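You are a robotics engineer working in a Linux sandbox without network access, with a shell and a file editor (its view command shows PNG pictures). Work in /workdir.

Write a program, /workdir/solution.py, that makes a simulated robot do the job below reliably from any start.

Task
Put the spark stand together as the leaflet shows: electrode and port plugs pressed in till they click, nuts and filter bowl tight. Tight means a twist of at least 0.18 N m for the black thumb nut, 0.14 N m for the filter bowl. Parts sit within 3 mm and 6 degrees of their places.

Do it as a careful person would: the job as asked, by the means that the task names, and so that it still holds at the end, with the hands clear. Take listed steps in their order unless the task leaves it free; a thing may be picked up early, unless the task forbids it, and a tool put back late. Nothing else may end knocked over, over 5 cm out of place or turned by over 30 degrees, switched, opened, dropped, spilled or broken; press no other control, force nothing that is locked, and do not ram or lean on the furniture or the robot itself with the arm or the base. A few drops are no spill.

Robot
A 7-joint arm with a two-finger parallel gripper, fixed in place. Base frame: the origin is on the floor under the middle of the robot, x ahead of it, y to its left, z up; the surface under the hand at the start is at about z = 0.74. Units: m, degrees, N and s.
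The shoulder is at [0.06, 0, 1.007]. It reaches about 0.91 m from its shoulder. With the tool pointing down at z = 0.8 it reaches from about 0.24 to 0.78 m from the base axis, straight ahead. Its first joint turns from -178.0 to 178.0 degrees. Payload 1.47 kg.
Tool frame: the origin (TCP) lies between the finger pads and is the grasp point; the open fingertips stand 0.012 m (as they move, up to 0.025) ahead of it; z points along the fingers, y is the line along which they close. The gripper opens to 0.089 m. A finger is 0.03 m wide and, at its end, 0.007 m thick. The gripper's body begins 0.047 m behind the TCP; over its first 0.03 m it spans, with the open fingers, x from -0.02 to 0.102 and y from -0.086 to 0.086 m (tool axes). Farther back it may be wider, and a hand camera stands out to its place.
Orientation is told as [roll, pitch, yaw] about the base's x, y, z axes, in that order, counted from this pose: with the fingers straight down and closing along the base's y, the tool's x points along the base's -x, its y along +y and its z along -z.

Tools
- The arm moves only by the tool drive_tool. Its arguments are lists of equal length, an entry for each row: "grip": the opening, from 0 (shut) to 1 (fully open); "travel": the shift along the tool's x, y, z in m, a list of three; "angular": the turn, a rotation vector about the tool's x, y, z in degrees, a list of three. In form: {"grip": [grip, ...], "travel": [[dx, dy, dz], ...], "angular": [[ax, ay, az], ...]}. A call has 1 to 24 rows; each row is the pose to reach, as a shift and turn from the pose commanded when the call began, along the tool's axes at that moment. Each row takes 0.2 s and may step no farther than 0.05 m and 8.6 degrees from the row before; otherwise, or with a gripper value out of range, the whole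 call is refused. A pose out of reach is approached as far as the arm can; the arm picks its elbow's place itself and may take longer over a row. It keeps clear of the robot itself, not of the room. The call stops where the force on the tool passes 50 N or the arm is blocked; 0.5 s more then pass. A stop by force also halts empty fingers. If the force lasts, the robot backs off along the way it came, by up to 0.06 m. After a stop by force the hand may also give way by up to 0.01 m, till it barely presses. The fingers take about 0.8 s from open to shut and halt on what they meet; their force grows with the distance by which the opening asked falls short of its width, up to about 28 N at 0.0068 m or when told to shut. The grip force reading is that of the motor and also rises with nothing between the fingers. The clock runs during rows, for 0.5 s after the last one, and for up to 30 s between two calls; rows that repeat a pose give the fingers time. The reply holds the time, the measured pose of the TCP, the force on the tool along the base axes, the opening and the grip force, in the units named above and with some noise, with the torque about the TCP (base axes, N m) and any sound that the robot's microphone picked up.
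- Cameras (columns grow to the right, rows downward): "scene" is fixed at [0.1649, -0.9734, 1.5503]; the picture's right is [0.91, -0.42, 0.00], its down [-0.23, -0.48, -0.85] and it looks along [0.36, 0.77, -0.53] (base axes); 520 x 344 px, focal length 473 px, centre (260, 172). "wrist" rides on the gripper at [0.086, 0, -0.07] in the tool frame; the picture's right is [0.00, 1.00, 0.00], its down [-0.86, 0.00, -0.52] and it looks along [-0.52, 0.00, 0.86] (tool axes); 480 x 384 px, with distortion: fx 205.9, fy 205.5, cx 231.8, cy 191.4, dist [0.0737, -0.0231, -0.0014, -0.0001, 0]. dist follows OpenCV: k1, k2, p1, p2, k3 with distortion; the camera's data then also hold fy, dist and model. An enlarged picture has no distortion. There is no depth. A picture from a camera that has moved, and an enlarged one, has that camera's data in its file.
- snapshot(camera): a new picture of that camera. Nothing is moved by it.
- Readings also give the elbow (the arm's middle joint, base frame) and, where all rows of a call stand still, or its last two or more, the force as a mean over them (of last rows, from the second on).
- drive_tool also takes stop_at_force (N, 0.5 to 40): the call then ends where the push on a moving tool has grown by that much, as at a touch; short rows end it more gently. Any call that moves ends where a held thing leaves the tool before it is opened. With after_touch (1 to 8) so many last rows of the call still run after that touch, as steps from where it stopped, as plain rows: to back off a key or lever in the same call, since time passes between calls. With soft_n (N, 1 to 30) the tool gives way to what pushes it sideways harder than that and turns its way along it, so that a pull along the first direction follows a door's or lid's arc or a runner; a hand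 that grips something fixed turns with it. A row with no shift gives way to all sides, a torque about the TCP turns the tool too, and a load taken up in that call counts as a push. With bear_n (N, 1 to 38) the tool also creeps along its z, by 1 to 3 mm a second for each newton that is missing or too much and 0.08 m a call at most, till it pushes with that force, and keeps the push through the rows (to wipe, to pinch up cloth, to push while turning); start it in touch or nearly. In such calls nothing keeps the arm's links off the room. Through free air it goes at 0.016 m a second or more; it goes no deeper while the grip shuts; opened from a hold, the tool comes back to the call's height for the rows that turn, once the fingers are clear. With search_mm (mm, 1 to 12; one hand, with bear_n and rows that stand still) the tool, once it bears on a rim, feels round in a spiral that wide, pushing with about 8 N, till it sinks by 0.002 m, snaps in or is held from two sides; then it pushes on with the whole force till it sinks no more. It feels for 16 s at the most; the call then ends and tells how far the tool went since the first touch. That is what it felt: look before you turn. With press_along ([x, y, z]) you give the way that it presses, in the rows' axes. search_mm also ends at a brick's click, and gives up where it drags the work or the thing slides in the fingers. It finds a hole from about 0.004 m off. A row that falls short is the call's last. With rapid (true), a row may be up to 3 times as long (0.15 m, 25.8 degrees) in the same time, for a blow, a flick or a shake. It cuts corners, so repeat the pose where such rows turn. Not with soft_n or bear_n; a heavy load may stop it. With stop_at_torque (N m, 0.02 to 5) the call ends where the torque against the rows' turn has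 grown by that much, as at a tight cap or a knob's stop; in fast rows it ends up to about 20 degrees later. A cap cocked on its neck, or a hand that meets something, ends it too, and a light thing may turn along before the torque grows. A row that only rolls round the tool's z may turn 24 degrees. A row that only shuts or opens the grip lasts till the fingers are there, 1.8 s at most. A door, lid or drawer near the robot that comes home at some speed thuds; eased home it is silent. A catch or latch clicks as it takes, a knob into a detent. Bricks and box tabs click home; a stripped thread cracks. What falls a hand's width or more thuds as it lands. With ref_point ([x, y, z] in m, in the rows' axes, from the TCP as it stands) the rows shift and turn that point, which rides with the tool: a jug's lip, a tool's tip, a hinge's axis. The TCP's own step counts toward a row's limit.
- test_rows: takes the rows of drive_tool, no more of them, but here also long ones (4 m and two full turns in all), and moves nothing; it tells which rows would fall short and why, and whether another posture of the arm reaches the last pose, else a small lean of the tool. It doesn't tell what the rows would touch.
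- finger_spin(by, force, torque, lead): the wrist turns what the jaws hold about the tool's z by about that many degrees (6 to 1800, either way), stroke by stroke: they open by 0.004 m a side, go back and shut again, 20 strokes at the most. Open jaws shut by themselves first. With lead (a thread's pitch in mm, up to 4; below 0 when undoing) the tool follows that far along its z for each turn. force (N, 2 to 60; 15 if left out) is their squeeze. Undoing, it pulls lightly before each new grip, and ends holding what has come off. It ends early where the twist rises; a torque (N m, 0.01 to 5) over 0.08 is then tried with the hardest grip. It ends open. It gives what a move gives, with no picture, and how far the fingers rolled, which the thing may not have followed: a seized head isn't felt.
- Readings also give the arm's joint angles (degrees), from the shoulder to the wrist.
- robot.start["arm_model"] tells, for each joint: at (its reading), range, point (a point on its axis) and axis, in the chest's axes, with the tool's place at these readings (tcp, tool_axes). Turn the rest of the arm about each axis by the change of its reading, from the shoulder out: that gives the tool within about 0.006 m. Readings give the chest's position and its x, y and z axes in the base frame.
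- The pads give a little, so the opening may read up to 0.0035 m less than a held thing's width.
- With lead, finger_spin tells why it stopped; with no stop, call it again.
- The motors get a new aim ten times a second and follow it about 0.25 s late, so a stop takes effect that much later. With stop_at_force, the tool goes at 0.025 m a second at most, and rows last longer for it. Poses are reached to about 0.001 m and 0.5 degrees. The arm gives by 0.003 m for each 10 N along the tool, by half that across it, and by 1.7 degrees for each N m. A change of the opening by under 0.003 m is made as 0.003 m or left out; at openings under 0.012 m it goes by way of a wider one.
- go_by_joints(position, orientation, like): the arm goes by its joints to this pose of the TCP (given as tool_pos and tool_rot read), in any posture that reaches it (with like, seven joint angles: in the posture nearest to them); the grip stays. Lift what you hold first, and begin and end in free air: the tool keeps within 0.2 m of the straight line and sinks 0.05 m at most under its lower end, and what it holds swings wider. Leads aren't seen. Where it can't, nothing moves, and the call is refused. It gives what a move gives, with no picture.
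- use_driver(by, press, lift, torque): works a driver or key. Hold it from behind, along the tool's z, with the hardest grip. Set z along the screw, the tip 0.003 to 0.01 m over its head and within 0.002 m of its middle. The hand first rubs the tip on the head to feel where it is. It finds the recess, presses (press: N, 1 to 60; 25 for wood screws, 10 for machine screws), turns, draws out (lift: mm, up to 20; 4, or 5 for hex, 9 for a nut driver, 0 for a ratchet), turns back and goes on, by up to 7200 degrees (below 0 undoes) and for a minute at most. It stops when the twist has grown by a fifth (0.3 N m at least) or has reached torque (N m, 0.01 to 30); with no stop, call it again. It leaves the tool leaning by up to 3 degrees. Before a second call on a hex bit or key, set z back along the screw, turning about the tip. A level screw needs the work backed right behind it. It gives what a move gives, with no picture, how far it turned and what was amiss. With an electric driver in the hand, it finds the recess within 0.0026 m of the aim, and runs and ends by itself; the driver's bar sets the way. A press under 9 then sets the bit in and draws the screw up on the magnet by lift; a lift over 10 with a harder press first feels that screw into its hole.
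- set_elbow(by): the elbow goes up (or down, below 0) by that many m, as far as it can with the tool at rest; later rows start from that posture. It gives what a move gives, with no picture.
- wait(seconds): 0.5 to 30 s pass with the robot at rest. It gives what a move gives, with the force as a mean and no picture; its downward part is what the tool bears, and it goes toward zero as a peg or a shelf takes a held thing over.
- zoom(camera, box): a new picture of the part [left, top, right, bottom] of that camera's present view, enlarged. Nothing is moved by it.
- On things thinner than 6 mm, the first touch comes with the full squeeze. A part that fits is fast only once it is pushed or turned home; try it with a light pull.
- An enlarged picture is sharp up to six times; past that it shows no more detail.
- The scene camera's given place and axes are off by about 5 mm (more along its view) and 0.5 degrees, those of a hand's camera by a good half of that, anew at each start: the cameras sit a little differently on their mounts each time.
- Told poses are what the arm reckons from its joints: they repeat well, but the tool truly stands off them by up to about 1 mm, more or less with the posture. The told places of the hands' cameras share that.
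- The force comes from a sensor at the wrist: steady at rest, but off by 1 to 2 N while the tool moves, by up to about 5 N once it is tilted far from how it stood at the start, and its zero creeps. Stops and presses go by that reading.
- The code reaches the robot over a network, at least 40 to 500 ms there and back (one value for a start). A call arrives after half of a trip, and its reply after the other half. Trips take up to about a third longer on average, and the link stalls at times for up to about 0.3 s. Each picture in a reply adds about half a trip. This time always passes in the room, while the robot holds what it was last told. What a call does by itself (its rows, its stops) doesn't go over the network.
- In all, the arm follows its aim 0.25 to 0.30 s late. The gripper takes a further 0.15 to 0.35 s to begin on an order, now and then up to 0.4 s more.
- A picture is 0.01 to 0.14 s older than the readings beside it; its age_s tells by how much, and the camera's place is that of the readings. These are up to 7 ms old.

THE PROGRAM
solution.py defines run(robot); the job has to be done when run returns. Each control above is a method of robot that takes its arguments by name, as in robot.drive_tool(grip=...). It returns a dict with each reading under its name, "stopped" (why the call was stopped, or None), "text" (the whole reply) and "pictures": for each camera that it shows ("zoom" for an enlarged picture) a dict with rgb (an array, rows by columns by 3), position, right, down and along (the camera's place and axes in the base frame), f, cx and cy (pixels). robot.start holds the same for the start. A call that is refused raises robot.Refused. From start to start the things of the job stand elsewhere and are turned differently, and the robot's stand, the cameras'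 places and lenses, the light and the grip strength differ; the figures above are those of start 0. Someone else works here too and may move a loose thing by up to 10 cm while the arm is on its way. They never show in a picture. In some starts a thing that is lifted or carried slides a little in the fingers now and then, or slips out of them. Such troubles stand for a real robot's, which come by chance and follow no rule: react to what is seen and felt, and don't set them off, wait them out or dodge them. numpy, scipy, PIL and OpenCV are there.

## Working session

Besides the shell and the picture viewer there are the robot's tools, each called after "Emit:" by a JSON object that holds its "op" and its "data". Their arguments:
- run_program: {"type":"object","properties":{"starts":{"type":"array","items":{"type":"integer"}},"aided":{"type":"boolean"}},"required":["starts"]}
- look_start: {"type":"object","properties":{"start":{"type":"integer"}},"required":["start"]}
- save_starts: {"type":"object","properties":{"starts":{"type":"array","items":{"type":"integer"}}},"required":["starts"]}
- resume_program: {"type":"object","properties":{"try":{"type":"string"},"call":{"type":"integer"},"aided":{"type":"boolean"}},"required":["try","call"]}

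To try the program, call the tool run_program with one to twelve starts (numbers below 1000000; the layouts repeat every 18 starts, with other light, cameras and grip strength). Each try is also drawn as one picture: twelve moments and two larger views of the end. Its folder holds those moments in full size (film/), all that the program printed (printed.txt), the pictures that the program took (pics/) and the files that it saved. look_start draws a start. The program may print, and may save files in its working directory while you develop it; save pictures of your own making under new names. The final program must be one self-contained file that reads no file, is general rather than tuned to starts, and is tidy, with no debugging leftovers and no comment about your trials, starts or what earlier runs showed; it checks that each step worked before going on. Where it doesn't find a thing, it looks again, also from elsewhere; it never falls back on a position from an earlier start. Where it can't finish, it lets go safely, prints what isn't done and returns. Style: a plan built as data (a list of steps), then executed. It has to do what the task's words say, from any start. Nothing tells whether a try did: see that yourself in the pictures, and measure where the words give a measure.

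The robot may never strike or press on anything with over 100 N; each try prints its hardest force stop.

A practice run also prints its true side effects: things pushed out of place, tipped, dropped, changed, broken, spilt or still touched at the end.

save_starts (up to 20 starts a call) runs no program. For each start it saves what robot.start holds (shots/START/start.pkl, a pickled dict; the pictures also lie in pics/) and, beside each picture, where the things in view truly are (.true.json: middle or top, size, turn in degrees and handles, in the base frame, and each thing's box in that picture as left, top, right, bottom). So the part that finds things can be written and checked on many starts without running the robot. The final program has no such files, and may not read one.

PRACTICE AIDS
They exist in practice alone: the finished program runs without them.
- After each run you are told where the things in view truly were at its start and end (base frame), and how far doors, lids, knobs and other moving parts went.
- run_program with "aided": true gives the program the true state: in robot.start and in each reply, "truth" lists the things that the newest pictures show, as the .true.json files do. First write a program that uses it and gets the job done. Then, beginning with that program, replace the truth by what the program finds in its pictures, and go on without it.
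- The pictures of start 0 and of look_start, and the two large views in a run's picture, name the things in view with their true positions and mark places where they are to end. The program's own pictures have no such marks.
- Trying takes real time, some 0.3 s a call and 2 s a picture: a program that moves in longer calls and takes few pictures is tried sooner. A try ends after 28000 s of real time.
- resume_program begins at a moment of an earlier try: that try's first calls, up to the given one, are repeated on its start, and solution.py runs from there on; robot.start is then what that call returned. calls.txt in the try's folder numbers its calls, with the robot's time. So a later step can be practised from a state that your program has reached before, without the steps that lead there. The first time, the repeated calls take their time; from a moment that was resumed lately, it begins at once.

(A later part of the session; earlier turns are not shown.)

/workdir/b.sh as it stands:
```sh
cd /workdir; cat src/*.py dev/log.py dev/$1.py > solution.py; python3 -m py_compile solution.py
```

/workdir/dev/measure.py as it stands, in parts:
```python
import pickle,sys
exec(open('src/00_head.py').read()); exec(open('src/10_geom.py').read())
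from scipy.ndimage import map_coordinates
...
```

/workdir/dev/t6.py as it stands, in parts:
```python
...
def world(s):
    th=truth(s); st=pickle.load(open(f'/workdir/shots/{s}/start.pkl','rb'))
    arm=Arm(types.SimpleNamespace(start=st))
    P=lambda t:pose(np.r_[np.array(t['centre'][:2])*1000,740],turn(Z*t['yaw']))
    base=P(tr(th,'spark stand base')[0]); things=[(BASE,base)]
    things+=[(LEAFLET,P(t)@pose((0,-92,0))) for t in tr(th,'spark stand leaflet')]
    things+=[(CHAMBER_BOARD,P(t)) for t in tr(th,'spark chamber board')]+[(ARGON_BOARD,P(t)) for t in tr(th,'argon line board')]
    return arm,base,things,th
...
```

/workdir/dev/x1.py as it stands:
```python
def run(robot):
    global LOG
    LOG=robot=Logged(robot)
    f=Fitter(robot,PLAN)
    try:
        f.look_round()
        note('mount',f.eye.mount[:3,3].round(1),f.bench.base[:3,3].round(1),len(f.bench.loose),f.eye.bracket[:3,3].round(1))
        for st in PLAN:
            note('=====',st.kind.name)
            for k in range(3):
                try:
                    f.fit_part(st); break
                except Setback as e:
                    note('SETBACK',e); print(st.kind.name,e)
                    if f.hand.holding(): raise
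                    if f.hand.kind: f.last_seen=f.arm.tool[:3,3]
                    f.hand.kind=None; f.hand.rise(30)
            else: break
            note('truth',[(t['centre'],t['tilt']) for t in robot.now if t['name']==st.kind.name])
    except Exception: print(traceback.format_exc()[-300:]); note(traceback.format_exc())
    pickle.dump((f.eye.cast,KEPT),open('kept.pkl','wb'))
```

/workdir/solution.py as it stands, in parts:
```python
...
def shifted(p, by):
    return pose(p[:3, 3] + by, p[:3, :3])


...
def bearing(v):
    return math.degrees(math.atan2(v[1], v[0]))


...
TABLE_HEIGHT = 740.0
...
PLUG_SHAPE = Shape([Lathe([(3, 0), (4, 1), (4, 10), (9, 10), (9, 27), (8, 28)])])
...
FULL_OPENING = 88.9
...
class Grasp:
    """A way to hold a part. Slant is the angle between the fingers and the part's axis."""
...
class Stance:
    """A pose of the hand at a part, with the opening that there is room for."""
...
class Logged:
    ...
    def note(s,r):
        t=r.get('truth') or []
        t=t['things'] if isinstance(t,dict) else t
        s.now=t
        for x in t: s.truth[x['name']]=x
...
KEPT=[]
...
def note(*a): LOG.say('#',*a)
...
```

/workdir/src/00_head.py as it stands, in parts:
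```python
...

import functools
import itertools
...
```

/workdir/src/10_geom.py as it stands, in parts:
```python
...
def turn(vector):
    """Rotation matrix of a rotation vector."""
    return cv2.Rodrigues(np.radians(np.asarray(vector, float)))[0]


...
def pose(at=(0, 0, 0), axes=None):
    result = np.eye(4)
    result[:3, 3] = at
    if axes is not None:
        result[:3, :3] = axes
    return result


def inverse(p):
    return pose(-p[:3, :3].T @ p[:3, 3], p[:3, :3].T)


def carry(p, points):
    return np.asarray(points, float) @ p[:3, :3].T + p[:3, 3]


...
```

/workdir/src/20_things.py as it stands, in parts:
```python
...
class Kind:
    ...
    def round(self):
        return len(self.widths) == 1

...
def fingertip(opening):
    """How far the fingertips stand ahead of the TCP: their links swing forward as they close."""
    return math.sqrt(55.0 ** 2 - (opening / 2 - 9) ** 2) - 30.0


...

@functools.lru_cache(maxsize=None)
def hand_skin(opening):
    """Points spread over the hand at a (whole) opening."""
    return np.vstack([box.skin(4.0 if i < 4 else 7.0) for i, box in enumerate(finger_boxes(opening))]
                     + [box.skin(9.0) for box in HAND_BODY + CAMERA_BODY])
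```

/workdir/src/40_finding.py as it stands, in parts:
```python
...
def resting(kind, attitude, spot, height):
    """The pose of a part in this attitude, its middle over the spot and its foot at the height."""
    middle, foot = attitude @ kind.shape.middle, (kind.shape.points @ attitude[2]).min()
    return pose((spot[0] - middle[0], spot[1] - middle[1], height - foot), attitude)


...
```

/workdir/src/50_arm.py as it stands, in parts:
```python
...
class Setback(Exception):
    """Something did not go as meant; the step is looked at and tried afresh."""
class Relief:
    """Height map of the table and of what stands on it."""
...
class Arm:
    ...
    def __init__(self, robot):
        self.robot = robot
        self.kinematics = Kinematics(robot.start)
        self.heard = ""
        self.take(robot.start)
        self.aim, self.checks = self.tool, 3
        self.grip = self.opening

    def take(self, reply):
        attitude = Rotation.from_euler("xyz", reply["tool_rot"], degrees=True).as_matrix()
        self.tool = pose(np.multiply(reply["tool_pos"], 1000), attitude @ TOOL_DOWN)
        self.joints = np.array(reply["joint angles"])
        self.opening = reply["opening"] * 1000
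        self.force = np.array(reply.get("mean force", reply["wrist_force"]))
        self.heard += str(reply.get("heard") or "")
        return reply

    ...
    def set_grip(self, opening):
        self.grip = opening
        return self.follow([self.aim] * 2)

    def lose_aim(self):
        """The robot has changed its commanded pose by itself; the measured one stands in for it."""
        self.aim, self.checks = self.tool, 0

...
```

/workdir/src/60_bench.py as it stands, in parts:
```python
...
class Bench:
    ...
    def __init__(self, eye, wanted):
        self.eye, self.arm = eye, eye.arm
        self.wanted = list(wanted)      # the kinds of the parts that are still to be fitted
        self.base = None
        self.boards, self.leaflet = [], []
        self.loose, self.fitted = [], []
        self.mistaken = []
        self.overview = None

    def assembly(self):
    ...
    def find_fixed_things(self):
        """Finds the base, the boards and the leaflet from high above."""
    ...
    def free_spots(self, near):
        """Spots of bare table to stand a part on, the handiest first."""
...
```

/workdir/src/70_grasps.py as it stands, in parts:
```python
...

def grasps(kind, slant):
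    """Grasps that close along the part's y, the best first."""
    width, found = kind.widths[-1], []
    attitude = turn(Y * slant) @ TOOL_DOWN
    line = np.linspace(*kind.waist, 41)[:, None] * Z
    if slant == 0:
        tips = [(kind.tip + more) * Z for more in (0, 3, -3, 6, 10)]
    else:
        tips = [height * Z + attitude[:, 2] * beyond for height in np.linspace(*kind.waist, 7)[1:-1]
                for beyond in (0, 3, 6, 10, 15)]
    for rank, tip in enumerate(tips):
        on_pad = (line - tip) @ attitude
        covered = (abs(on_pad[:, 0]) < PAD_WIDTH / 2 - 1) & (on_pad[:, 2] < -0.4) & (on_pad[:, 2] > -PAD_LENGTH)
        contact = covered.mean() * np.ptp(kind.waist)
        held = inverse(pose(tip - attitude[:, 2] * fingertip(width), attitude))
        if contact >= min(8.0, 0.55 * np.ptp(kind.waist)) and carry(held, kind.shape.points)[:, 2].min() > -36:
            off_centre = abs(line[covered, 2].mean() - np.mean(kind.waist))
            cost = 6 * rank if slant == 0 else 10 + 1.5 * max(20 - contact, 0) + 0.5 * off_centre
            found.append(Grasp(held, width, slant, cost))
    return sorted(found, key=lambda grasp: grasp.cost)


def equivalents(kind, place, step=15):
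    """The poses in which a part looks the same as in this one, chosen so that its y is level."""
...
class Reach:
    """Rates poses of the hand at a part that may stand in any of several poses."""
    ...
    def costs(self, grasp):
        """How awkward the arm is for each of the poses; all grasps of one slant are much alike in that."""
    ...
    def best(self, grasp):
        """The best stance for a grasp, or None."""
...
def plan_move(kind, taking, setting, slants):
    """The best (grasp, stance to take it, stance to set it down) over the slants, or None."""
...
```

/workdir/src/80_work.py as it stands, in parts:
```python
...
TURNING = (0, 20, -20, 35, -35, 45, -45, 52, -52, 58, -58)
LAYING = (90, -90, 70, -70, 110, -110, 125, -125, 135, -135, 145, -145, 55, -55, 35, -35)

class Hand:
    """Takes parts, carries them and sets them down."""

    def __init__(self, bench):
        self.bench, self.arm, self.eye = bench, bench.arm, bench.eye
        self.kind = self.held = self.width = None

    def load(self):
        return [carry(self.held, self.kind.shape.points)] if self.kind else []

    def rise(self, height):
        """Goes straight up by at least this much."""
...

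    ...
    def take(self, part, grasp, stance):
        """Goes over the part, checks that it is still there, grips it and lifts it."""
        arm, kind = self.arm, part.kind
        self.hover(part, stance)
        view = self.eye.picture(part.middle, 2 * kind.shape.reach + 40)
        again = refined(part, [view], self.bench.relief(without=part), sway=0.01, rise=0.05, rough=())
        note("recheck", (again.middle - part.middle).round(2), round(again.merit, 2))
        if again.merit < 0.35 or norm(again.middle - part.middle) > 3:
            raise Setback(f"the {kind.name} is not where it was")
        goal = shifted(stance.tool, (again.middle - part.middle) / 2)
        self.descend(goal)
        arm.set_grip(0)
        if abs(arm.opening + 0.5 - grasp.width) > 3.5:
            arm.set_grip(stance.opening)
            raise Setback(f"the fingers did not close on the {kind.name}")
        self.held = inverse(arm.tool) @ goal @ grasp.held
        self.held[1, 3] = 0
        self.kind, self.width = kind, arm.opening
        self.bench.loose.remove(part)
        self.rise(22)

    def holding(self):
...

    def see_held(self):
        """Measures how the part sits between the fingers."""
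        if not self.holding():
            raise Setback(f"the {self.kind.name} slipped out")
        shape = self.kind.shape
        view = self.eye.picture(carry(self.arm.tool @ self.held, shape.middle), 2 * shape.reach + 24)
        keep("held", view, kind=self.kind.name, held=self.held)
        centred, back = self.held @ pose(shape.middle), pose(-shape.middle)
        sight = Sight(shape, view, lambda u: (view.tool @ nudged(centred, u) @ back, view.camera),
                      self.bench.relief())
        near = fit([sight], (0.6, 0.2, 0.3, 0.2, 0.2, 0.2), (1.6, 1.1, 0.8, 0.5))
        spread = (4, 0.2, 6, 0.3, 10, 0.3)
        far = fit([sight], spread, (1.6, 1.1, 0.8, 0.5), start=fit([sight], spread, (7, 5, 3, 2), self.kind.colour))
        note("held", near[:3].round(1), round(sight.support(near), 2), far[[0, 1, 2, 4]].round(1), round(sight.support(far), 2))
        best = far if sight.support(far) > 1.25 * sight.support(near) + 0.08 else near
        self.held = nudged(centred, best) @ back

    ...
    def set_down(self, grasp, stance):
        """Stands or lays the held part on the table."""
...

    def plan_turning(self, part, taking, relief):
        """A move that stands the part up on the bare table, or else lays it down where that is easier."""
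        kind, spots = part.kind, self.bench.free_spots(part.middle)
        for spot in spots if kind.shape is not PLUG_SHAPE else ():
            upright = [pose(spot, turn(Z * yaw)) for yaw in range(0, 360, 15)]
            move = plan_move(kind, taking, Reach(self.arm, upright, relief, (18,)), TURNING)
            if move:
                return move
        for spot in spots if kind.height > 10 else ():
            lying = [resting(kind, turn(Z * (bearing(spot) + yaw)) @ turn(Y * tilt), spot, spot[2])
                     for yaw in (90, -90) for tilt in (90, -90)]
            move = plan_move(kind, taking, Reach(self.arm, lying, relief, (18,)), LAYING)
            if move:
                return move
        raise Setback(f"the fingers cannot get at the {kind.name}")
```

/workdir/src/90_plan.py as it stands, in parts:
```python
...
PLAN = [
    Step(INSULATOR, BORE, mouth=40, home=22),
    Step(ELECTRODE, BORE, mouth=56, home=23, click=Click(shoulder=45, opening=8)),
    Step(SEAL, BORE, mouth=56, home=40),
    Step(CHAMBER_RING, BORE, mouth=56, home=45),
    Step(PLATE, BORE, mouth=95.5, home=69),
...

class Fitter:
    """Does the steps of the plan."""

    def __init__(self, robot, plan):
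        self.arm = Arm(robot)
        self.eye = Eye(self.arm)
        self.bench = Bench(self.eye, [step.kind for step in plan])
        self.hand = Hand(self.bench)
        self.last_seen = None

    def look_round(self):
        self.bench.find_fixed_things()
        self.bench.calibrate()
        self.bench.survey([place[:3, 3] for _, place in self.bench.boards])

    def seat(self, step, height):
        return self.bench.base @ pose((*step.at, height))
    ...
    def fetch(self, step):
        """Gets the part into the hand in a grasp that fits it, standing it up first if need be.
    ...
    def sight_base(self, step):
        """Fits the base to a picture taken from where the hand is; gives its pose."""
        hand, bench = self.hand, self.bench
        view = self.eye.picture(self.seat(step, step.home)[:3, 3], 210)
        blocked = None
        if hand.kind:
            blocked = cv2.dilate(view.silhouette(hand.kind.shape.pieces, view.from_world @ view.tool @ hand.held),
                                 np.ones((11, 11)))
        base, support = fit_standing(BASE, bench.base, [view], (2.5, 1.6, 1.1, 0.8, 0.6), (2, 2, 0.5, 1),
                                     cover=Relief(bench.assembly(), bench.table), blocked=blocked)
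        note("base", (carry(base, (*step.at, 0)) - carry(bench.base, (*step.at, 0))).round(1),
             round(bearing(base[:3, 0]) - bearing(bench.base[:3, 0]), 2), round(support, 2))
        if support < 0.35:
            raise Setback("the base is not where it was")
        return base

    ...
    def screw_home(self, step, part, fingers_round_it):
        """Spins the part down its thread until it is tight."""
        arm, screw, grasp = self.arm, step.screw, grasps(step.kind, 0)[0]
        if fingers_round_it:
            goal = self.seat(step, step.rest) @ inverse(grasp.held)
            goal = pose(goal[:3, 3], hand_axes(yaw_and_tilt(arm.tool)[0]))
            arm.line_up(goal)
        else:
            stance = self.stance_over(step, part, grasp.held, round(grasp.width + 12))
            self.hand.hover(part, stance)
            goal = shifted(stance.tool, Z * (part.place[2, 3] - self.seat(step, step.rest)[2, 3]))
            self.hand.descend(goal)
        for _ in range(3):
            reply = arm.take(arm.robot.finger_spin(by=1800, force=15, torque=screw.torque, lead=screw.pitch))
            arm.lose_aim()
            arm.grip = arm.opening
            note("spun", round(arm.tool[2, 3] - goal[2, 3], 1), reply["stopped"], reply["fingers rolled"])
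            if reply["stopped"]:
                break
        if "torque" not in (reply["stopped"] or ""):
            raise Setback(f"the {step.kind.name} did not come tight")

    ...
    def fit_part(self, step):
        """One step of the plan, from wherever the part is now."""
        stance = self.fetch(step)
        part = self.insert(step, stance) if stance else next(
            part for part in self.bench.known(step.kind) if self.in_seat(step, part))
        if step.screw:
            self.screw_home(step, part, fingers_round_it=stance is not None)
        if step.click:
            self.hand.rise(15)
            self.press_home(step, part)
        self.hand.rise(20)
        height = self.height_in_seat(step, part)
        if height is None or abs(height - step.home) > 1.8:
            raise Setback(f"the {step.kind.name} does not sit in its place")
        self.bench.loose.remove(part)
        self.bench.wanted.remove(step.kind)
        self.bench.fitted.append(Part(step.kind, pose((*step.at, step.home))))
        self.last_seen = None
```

```bash
cd /workdir; cat > dev/t7.py <<'E'
exec(open('/workdir/dev/t6.py').read().split("if __name__")[0])
arm,base,things,th=world(0)
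for st in PLAN[:-1]: things.append((st.kind.shape,base@pose((*st.at,st.home))))
st=PLAN[-1]; kind=st.kind; rel=Relief(things,740)
S=Reach(arm,equivalents(kind,base@pose((*st.at,st.rest))),rel,(12,7))
for sl in st.click.slants:
    print('seat',sl,[ (lambda x:'%d'%x.cost if x else '-')(S.best(g)) for g in grasps(kind,sl)])
for yaw in (90,-90,0,180):
    pl=resting(kind,turn(Z*yaw)@turn(Y*90),(400,-50),740)
    T=Reach(arm,equivalents(kind,pl),rel,(18,11,7))
    for sl in st.click.slants[1:]:
        print(yaw,sl,[ (lambda x:'%d'%x.cost if x else '-')(T.best(g)) for g in grasps(kind,sl)], T.costs(grasps(kind,sl)[0]))
E
python3 dev/t7.py; grep -n -A12 '===== red' runs/014_start18/log.txt | grep '#' | head; grep '^#' runs/014_start18/log.txt | sed -n '/===== red/,$p' | grep -E 'found|turn|move' | head -8
```

```text
seat 0 ['0', '0', '-', '0']
seat 35 ['-', '-', '-', '-', '-', '-', '-', '-', '-', '-', '-', '-', '-', '-', '-', '-', '6', '6', '6', '3', '3', '6']
seat -35 ['-', '-', '-', '-', '-', '-', '-', '-', '-', '-', '-', '-', '-', '-', '-', '-', '8', '8', '8', '5', '5', '8']
seat 45 ['-', '-', '-', '-', '-', '-', '-', '-', '-', '-', '-', '-', '-', '-', '-', '-', '-', '7', '12', '7', '7', '7']
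seat -45 ['-', '-', '-', '-', '-', '-', '-', '-', '-', '-', '-', '-', '-', '-', '-', '-', '-', '8', '8', '8', '8', '8']
seat 55 ['-', '-', '-', '-', '-', '-', '-', '-', '-', '-', '-', '-', '-', '-', '-', '-', '-', '-', '-', '-', '-', '8']
seat -55 ['-', '-', '-', '-', '-', '-', '-', '-', '-', '-', '-', '-', '-', '-', '-', '-', '-', '-', '-', '-', '-', '9']
90 35 ['-', '-', '-', '-', '-', '-', '-', '-', '-', '-', '-', '-', '-', '-', '-', '-', '-', '-', '-', '-', '-', '-'] [ 6.3  inf 17.5 16.   inf  inf]
90 -35 ['-', '-', '-', '-', '-', '-', '-', '-', '-', '-', '-', '-', '-', '-', '-', '-', '-', '-', '-', '-', '-', '-'] [ inf 30.4  inf  inf  inf 22. ]
90 45 ['-', '-', '-', '-', '-', '-', '-', '-', '-', '-', '-', '-', '-', '-', '-', '-', '-', '-', '-', '-', '-', '-'] [ 5.5  inf 16.8 16.3  inf  inf]
90 -45 ['-', '-', '-', '-', '-', '-', '-', '-', '-', '-', '-', '-', '-', '-', '-', '-', '-', '-', '-', '-', '-', '-'] [ inf 23.1  inf  inf  inf 20.5]
90 55 ['-', '-', '-', '-', '-', '-', '-', '-', '-', '-', '-', '-', '-', '-', '-', '-', '-', '-', '-', '-', '-', '-'] [ 4.9  inf 16.2 20.   inf  inf]
90 -55 ['-', '-', '-', '-', '-', '-', '-', '-', '-', '-', '-', '-', '-', '-', '-', '-', '-', '-', '-', '-', '-', '-'] [ inf 13.4  inf  inf  inf 19.2]
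-90 35 ['-', '-', '-', '-', '-', '-', '-', '-', '-', '-', '-', '-', '-', '-', '-', '-', '-', '-', '-', '-', '-', '-'] [ 6.3  inf 16.  17.5  inf  inf]
-90 -35 ['-', '-', '-', '-', '-', '-', '-', '-', '-', '-', '-', '-', '-', '-', '-', '-', '-', '-', '-', '-', '-', '-'] [ inf 29.8  inf  inf 22.4  inf]
-90 45 ['-', '-', '-', '-', '-', '-', '-', '-', '-', '-', '-', '-', '-', '-', '-', '-', '-', '-', '-', '-', '-', '-'] [ 5.5  inf 15.2 16.7  inf  inf]
-90 -45 ['-', '-', '-', '-', '-', '-', '-', '-', '-', '-', '-', '-', '-', '-', '-', '-', '-', '-', '-', '-', '-', '-'] [ inf 24.4  inf  inf 20.6  inf]
-90 55 ['-', '-', '-', '-', '-', '-', '-', '-', '-', '-', '-', '-', '-', '-', '-', '-', '-', '-', '-', '-', '-', '-'] [ 4.7  inf 14.4 16.1  inf  inf]
-90 -55 ['-', '-', '-', '-', '-', '-', '-', '-', '-', '-', '-', '-', '-', '-', '-', '-', '-', '-', '-', '-', '-', '-'] [ inf 17.3  inf  inf 19.4  inf]
0 35 ['-', '-', '-', '-', '-', '-', '-', '-', '-', '-', '-', '-', '-', '-', '-', '-', '-', '-', '-', '-', '-', '-'] [ 5.6  inf 16.7 16.4  inf  inf]
0 -35 ['-', '-', '-', '-', '-', '-', '-', '-', '-', '-', '-', '-', '-', '-', '-', '-', '-', '-', '-', '-', '-', '-'] [ inf  inf  inf  inf  inf 43.1]
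0 45 ['-', '-', '-', '-', '-', '-', '-', '-', '-', '-', '-', '-', '-', '-', '-', '-', '-', '-', '-', '-', '-', '-'] [ 4.6  inf 15.8 15.5  inf  inf]
0 -45 ['-', '-', '-', '-', '-', '-', '-', '-', '-', '-', '-', '-', '-', '-', '-', '-', '-', '-', '-', '-', '-', '-'] [ inf  inf  inf  inf  inf 41.2]
0 55 ['-', '-', '-', '-', '-', '-', '-', '-', '-', '-', '-', '-', '-', '-', '-', '-', '-', '-', '-', '-', '-', '-'] [ 3.6  inf 14.9 14.7  inf  inf]
0 -55 ['-', '-', '-', '-', '-', '-', '-', '-', '-', '-', '-', '-', '-', '-', '-', '-', '-', '-', '-', '-', '-', '-'] [ inf  inf  inf  inf  inf 38.5]
180 35 ['-', '-', '-', '-', '-', '-', '-', '-', '-', '-', '-', '-', '-', '-', '-', '-', '-', '-', '-', '-', '-', '-'] [inf inf inf 38. inf inf]
180 -35 ['-', '-', '-', '-', '-', '-', '-', '-', '-', '-', '-', '-', '-', '-', '-', '-', '-', '-', '-', '-', '-', '-'] [ inf  inf  inf  inf 43.5  inf]
180 45 ['-', '-', '-', '-', '-', '-', '-', '-', '-', '-', '-', '-', '-', '-', '-', '-', '-', '-', '-', '-', '-', '-'] [inf inf inf 33. inf inf]
180 -45 ['-', '-', '-', '-', '-', '-', '-', '-', '-', '-', '-', '-', '-', '-', '-', '-', '-', '-', '-', '-', '-', '-'] [ inf  inf  inf  inf 37.5  inf]
180 55 ['-', '-', '-', '-', '-', '-', '-', '-', '-', '-', '-', '-', '-', '-', '-', '-', '-', '-', '-', '-', '-', '-'] [ inf  inf  inf 28.3  inf  inf]
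180 -55 ['-', '-', '-', '-', '-', '-', '-', '-', '-', '-', '-', '-', '-', '-', '-', '-', '-', '-', '-', '-', '-', '-'] [ inf  inf  inf  inf 31.3  inf]
458:# ===== red port plug
463-# found [ 751.8 -340.4  760.4] 91 0.89
464-# turn -110 [21, 23, 4]
468-# recheck [-0.08  0.43 -0.  ] 0.87
# found [ 751.8 -340.4  760.4] 91 0.89
# turn -110 [21, 23, 4]
# found [480.6 -62.1 749.7] 89 0.9
# turn -90 [13, 4, 11]
# found [380.4 -83.  750.1] 89 0.91
# turn -110 [21, 6, 7]
# found [389.5  37.2 749.8] 89 0.92
# turn -110 [21, 6, 6]
```

```bash
cd /workdir; python3 - <<'E'
import re
def sub(f,a,b,n=1):
    s=open(f).read(); assert s.count(a)>=1,(f,a); open(f,'w').write(s.replace(a,b) if n==0 else s.replace(a,b,n))
sub('src/70_grasps.py',"for beyond in (0, 3, 6, 10, 15)]","for beyond in (-7, -5, -3, 0, 3, 6, 10, 15)]")
sub('src/70_grasps.py',"for height in np.linspace(*kind.waist, 7)[1:-1]","for height in np.linspace(*kind.waist, 8)[1:-1]")
sub('src/90_plan.py',"        for _ in range(3):\n            reply = arm.take(arm.robot.finger_spin","        for _ in range(6):\n            reply = arm.take(arm.robot.finger_spin")
E
cat > dev/sub.py <<'E'
def sub(f,a,b,n=1):
    f='/workdir/src/'+f if '/' not in f else f
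    s=open(f).read(); assert s.count(a)>=1,(f,a); open(f,'w').write(s.replace(a,b) if n==0 else s.replace(a,b,n))
E
cat > dev/t7.py <<'E'
exec(open('/workdir/dev/t6.py').read().split("if __name__")[0])
arm,base,things,th=world(0)
for st in PLAN[:-1]: things.append((st.kind.shape,base@pose((*st.at,st.home))))
st=PLAN[-1]; kind=st.kind; rel=Relief(things,740)
S=Reach(arm,equivalents(kind,base@pose((*st.at,st.rest))),rel,(12,7))
for yaw in (90,-90,0,180):
  for dz in (-0.5,0,1):
    pl=resting(kind,turn(Z*yaw)@turn(Y*90),(400,-50),740+dz)
    T=Reach(arm,equivalents(kind,pl),rel,(18,11,7)); t0=time.time()
    m=plan_move(kind,T,S,st.click.slants)
    print(yaw,dz,m and (m[0].slant,[round(x.cost) for x in m],carry(inverse(m[0].held),(0,0,fingertip(18)))),round(time.time()-t0,1))
E
python3 dev/t7.py
```

```text
90 -0.5 None 0.2
90 0 None 0.1
90 1 None 0.1
-90 -0.5 None 0.1
-90 0 None 0.1
-90 1 None 0.1
0 -0.5 None 0.1
0 0 None 0.1
0 1 None 0.1
180 -0.5 None 0.1
180 0 None 0.1
180 1 None 0.1
```

```bash
cd /workdir; cat >> dev/t7.py <<'E'
pl=resting(kind,turn(Z*90)@turn(Y*90),(400,-50),740)
T=Reach(arm,equivalents(kind,pl),rel,(18,11,7))
for sl in (55,45,35,-55):
  for g in grasps(kind,sl):
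    tool=T.places[T.costs(g).argmin()]@inverse(g.held)
    sk=carry(tool,hand_skin(18)); s=S.best(g); i=sk[:,2].argmin()
    if s or sk[i,2]>740.9: print(sl,round(g.cost),carry(inverse(g.held),(0,0,fingertip(18))),'low',round(sk[i,2]-740,1),hand_skin(18)[i], s and round(s.cost))
E
python3 dev/t7.py | tail -n +13
```

```text
55 28 [ 2.5  0.  14.3] low 2.3 [ 16. -16.  25.] None
55 28 [ 0.   0.  17.7] low -0.2 [ 16. -16.  25.] 8
55 28 [-2.5  0.  21.1] low -2.6 [ 16. -16.  25.] 8
45 23 [-0.   0.  15.1] low -3.0 [103. -15. -61.] 13
45 25 [-2.1  0.  18.2] low -5.1 [103. -15. -61.] 7
45 26 [ 2.1  0.  14.7] low -0.9 [103. -15. -61.] 7
45 26 [-4.2  0.  21.2] low -7.3 [103. -15. -61.] 5
45 28 [ 0.   0.  17.7] low -3.0 [103. -15. -61.] 7
45 29 [-2.1  0.  20.7] low -5.1 [103. -15. -61.] 7
35 19 [-3.4  0.  15.4] low -29.5 [103. -15. -61.] 7
35 21 [-1.7  0.  15.3] low -27.8 [103. -15. -61.] 7
35 23 [ 0.   0.  15.1] low -26.0 [103. -15. -61.] 7
35 24 [-3.4  0.  17.9] low -29.5 [103. -15. -61.] 7
35 25 [ 1.7  0.  15. ] low -24.3 [103. -15. -61.] 7
35 25 [-1.7  0.  17.8] low -27.8 [103. -15. -61.] 7
35 28 [-0.   0.  17.7] low -26.0 [103. -15. -61.] 7
35 28 [-3.4  0.  20.5] low -29.5 [103. -15. -61.] 4
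35 29 [ 2.9  0.  16.7] low -23.2 [103. -15. -61.] 7
35 29 [ 1.7  0.  17.6] low -24.3 [103. -15. -61.] 4
35 30 [-1.7  0.  20.4] low -27.8 [103. -15. -61.] 4
-55 28 [-2.5  0.  14.3] low 2.3 [-16. -16.  25.] None
-55 28 [ 0.   0.  17.7] low -0.2 [-16. -16.  25.] 9
-55 28 [ 2.5  0.  21.1] low -2.6 [-16. -16.  25.] 9
```

```bash
cd /workdir; python3 - <<'E'
exec(open('dev/sub.py').read())
sub('70_grasps.py',"for beyond in (-7, -5, -3, 0, 3, 6, 10, 15)]","for beyond in (-11, -9, -7, -5, -3.5, -2, 0, 3, 6, 10, 15)]")
sub('70_grasps.py',"np.linspace(*kind.waist, 8)[1:-1]","np.linspace(*kind.waist, 12)[1:-1]")
sub('70_grasps.py',"min(8.0, 0.55 * np.ptp(kind.waist))","min(6.5, 0.55 * np.ptp(kind.waist))")
sub('70_grasps.py',"def grasps(kind, slant):","@functools.lru_cache(maxsize=None)\ndef grasps(kind, slant):")
s=open('dev/t7.py').read().split("pl=resting(kind,turn(Z*90)@turn(Y*90),(400,-50),740)\n")[0]
open('dev/t7.py','w').write(s)
E
python3 dev/t7.py
```

```text
90 -0.5 (55, [29, 5, 8], array([ 1.6,  0. , 16.1])) 0.2
90 0 (55, [29, 5, 8], array([ 1.6,  0. , 16.1])) 0.1
90 1 (45, [29, 6, 7], array([ 3.5,  0. , 15.2])) 0.1
-90 -0.5 (55, [29, 5, 8], array([ 1.6,  0. , 16.1])) 0.1
-90 0 (55, [29, 5, 8], array([ 1.6,  0. , 16.1])) 0.1
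-90 1 (45, [29, 5, 7], array([ 3.5,  0. , 15.2])) 0.1
0 -0.5 (55, [29, 4, 8], array([ 1.6,  0. , 16.1])) 0.1
0 0 (55, [29, 4, 8], array([ 1.6,  0. , 16.1])) 0.1
0 1 (55, [29, 4, 8], array([ 1.6,  0. , 16.1])) 0.1
180 -0.5 None 0.1
180 0 None 0.1
180 1 None 0.1
```

```bash
cd /workdir; python3 - <<'E'
exec(open('dev/sub.py').read())
sub('80_work.py','''    def plan_turning(self, part, taking, relief):
        """A move that stands the part up on the bare table, or else lays it down where that is easier."""
        kind, spots = part.kind, self.bench.free_spots(part.middle)
        for spot in spots if kind.shape is not PLUG_SHAPE else ():
            upright = [pose(spot, turn(Z * yaw)) for yaw in range(0, 360, 15)]
            move = plan_move(kind, taking, Reach(self.arm, upright, relief, (18,)), TURNING)
            if move:
                return move
        for spot in spots if kind.height > 10 else ():
            lying = [resting(kind, turn(Z * (bearing(spot) + yaw)) @ turn(Y * tilt), spot, spot[2])
                     for yaw in (90, -90) for tilt in (90, -90)]
            move = plan_move(kind, taking, Reach(self.arm, lying, relief, (18,)), LAYING)
            if move:
                return move
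        raise Setback(f"the fingers cannot get at the {kind.name}")
''','''    def put_aside(self):
        """Sets the held part down on the bare table in the grasp that it is in."""
        relief, grasp = self.bench.relief(), Grasp(self.held, self.width, 0, 0)
        for spot in self.bench.free_spots(self.arm.tool[:3, 3]):
            places = upright_at(spot + 5 * Z) + lying_at(self.kind, spot + 5 * Z)
            stance = Reach(self.arm, places, relief, (18,)).best(grasp)
            if stance:
                return self.set_down(grasp, Stance(shifted(stance.tool, -5 * Z), stance.opening, 0))
        raise Setback(f"there is no room to put down the {self.kind.name}")

    def plan_turning(self, part, taking, relief):
        """A move that stands the part up on the bare table, or else lays it down where that is easier."""
        kind, spots = part.kind, self.bench.free_spots(part.middle)
        choices = [(upright_at(spot), TURNING) for spot in spots if kind.shape is not PLUG_SHAPE]
        choices += [(lying_at(kind, spot), LAYING) for spot in spots if kind.height > 10]
        for places, slants in choices:
            move = plan_move(kind, taking, Reach(self.arm, places, relief, (18,)), slants)
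            if move:
                return move
        raise Setback(f"the fingers cannot get at the {kind.name}")
''')
sub('80_work.py','''class Hand:
''','''def upright_at(spot):
    return [pose(spot, turn(Z * yaw)) for yaw in range(0, 360, 15)]


def lying_at(kind, spot):
    """Poses of a part that lies across the arm's reach, where the hand can lean either way."""
    return [resting(kind, turn(Z * (bearing(spot) + yaw)) @ turn(Y * tilt), spot, spot[2])
            for yaw in (90, -90) for tilt in (90, -90)]


class Hand:
''')
sub('50_arm.py','''        self.opening = reply["opening"] * 1000
''','''        self.opening = reply["opening"] * 1000
        self.trail.append((self.tool[:3, 3], self.opening))
''')
sub('50_arm.py','''        self.heard = ""
        self.take''','''        self.heard, self.trail = "", []
        self.take''')
sub('80_work.py','''        self.kind, self.width = kind, arm.opening
''','''        self.kind, self.width = kind, arm.opening
        arm.trail.clear()
''')
sub('80_work.py','''    def see_held(self):''','''    def lost_at(self):
        """Where the hand was when the part slipped out."""
        return next((at for at, opening in self.arm.trail if opening <= self.width - 3), self.arm.tool[:3, 3])

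    def see_held(self):''')
s=open('src/90_plan.py').read()
s+='''
    def free_hand(self):
        """Leaves the hand empty and clear of things, whatever it was doing."""
        arm, hand = self.arm, self.hand
        arm.lose_aim()
        hand.rise(60 if hand.holding() else 30)
        if hand.holding():
            hand.put_aside()
        elif hand.kind:
            self.last_seen, hand.kind = hand.lost_at(), None

    def persist(self, step):
        """Does a step, starting afresh after each setback; tells whether it got done."""
        for attempt in range(ATTEMPTS):
            try:
                if attempt:
                    self.free_hand()
                if not self.bench.surveyed or attempt in (3, 6):
                    self.look_round()
                self.fit_part(step)
                return True
            except (Setback, self.arm.robot.Refused) as setback:
                print(f"{step.kind.name}: {setback}")
                note("SETBACK", setback)
        return False

    def stand_back(self):
        """Lets go of whatever is still held and lifts the hand well clear."""
        for _ in range(2):
            with contextlib.suppress(Setback, self.arm.robot.Refused):
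                self.free_hand()
        self.arm.set_grip(FULL_OPENING if self.hand.kind else self.arm.grip)
        self.hand.rise(TABLE_HEIGHT + 220 - self.arm.tool[2, 3])


def run(robot):
    fitter, left = Fitter(robot, PLAN), list(PLAN)
    while left and fitter.persist(left[0]):
        print(f"The {left.pop(0).kind.name} is fitted.")
    fitter.stand_back()
    if left:
        print("Not done:", ", ".join(step.kind.name for step in left))
'''
s=s.replace('''

class Fitter:''','''ATTEMPTS = 9


class Fitter:''',1)
s=s.replace('''        self.bench.find_fixed_things()
''','''        self.bench.surveyed = False
        self.bench.find_fixed_things()
''').replace('''for _, place in self.bench.boards])
''','''for _, place in self.bench.boards])
        self.bench.surveyed = True
''')
s=s.replace('''        stance = self.fetch(step)
''','''        note("=====", step.kind.name)
        stance = self.fetch(step)
''')
s=s.replace('''            raise Setback("the base is not where it was")''','''            bench.surveyed = False
            raise Setback("the base is not where it was")''')
open('src/90_plan.py','w').write(s)
sub('60_bench.py',"        self.overview = None\n","        self.overview, self.surveyed = None, False\n")
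sub('00_head.py',"import functools","import contextlib\nimport functools")
open('dev/x1.py','w').write('''_run=run
def run(robot):
    global LOG
    LOG=Logged(robot)
    import builtins
    def quiet(*a):
        if 'is fitted' not in str(a[0]): builtins.print(*a)
    globals()['print']=lambda *a,**k: builtins.print(*a,**k) if k else quiet(*a)
    try: _run(LOG)
    except Exception: print(traceback.format_exc()[-300:]); note(traceback.format_exc())
    note('END',LOG.last['clock'],round(time.process_time()))
    pickle.dump(KEPT,open('kept.pkl','wb'))
''')
E
sh b.sh x1; grep -n "ATTEMPTS" solution.py
```

```text
1624:ATTEMPTS = 9
1832:        for attempt in range(ATTEMPTS):
```

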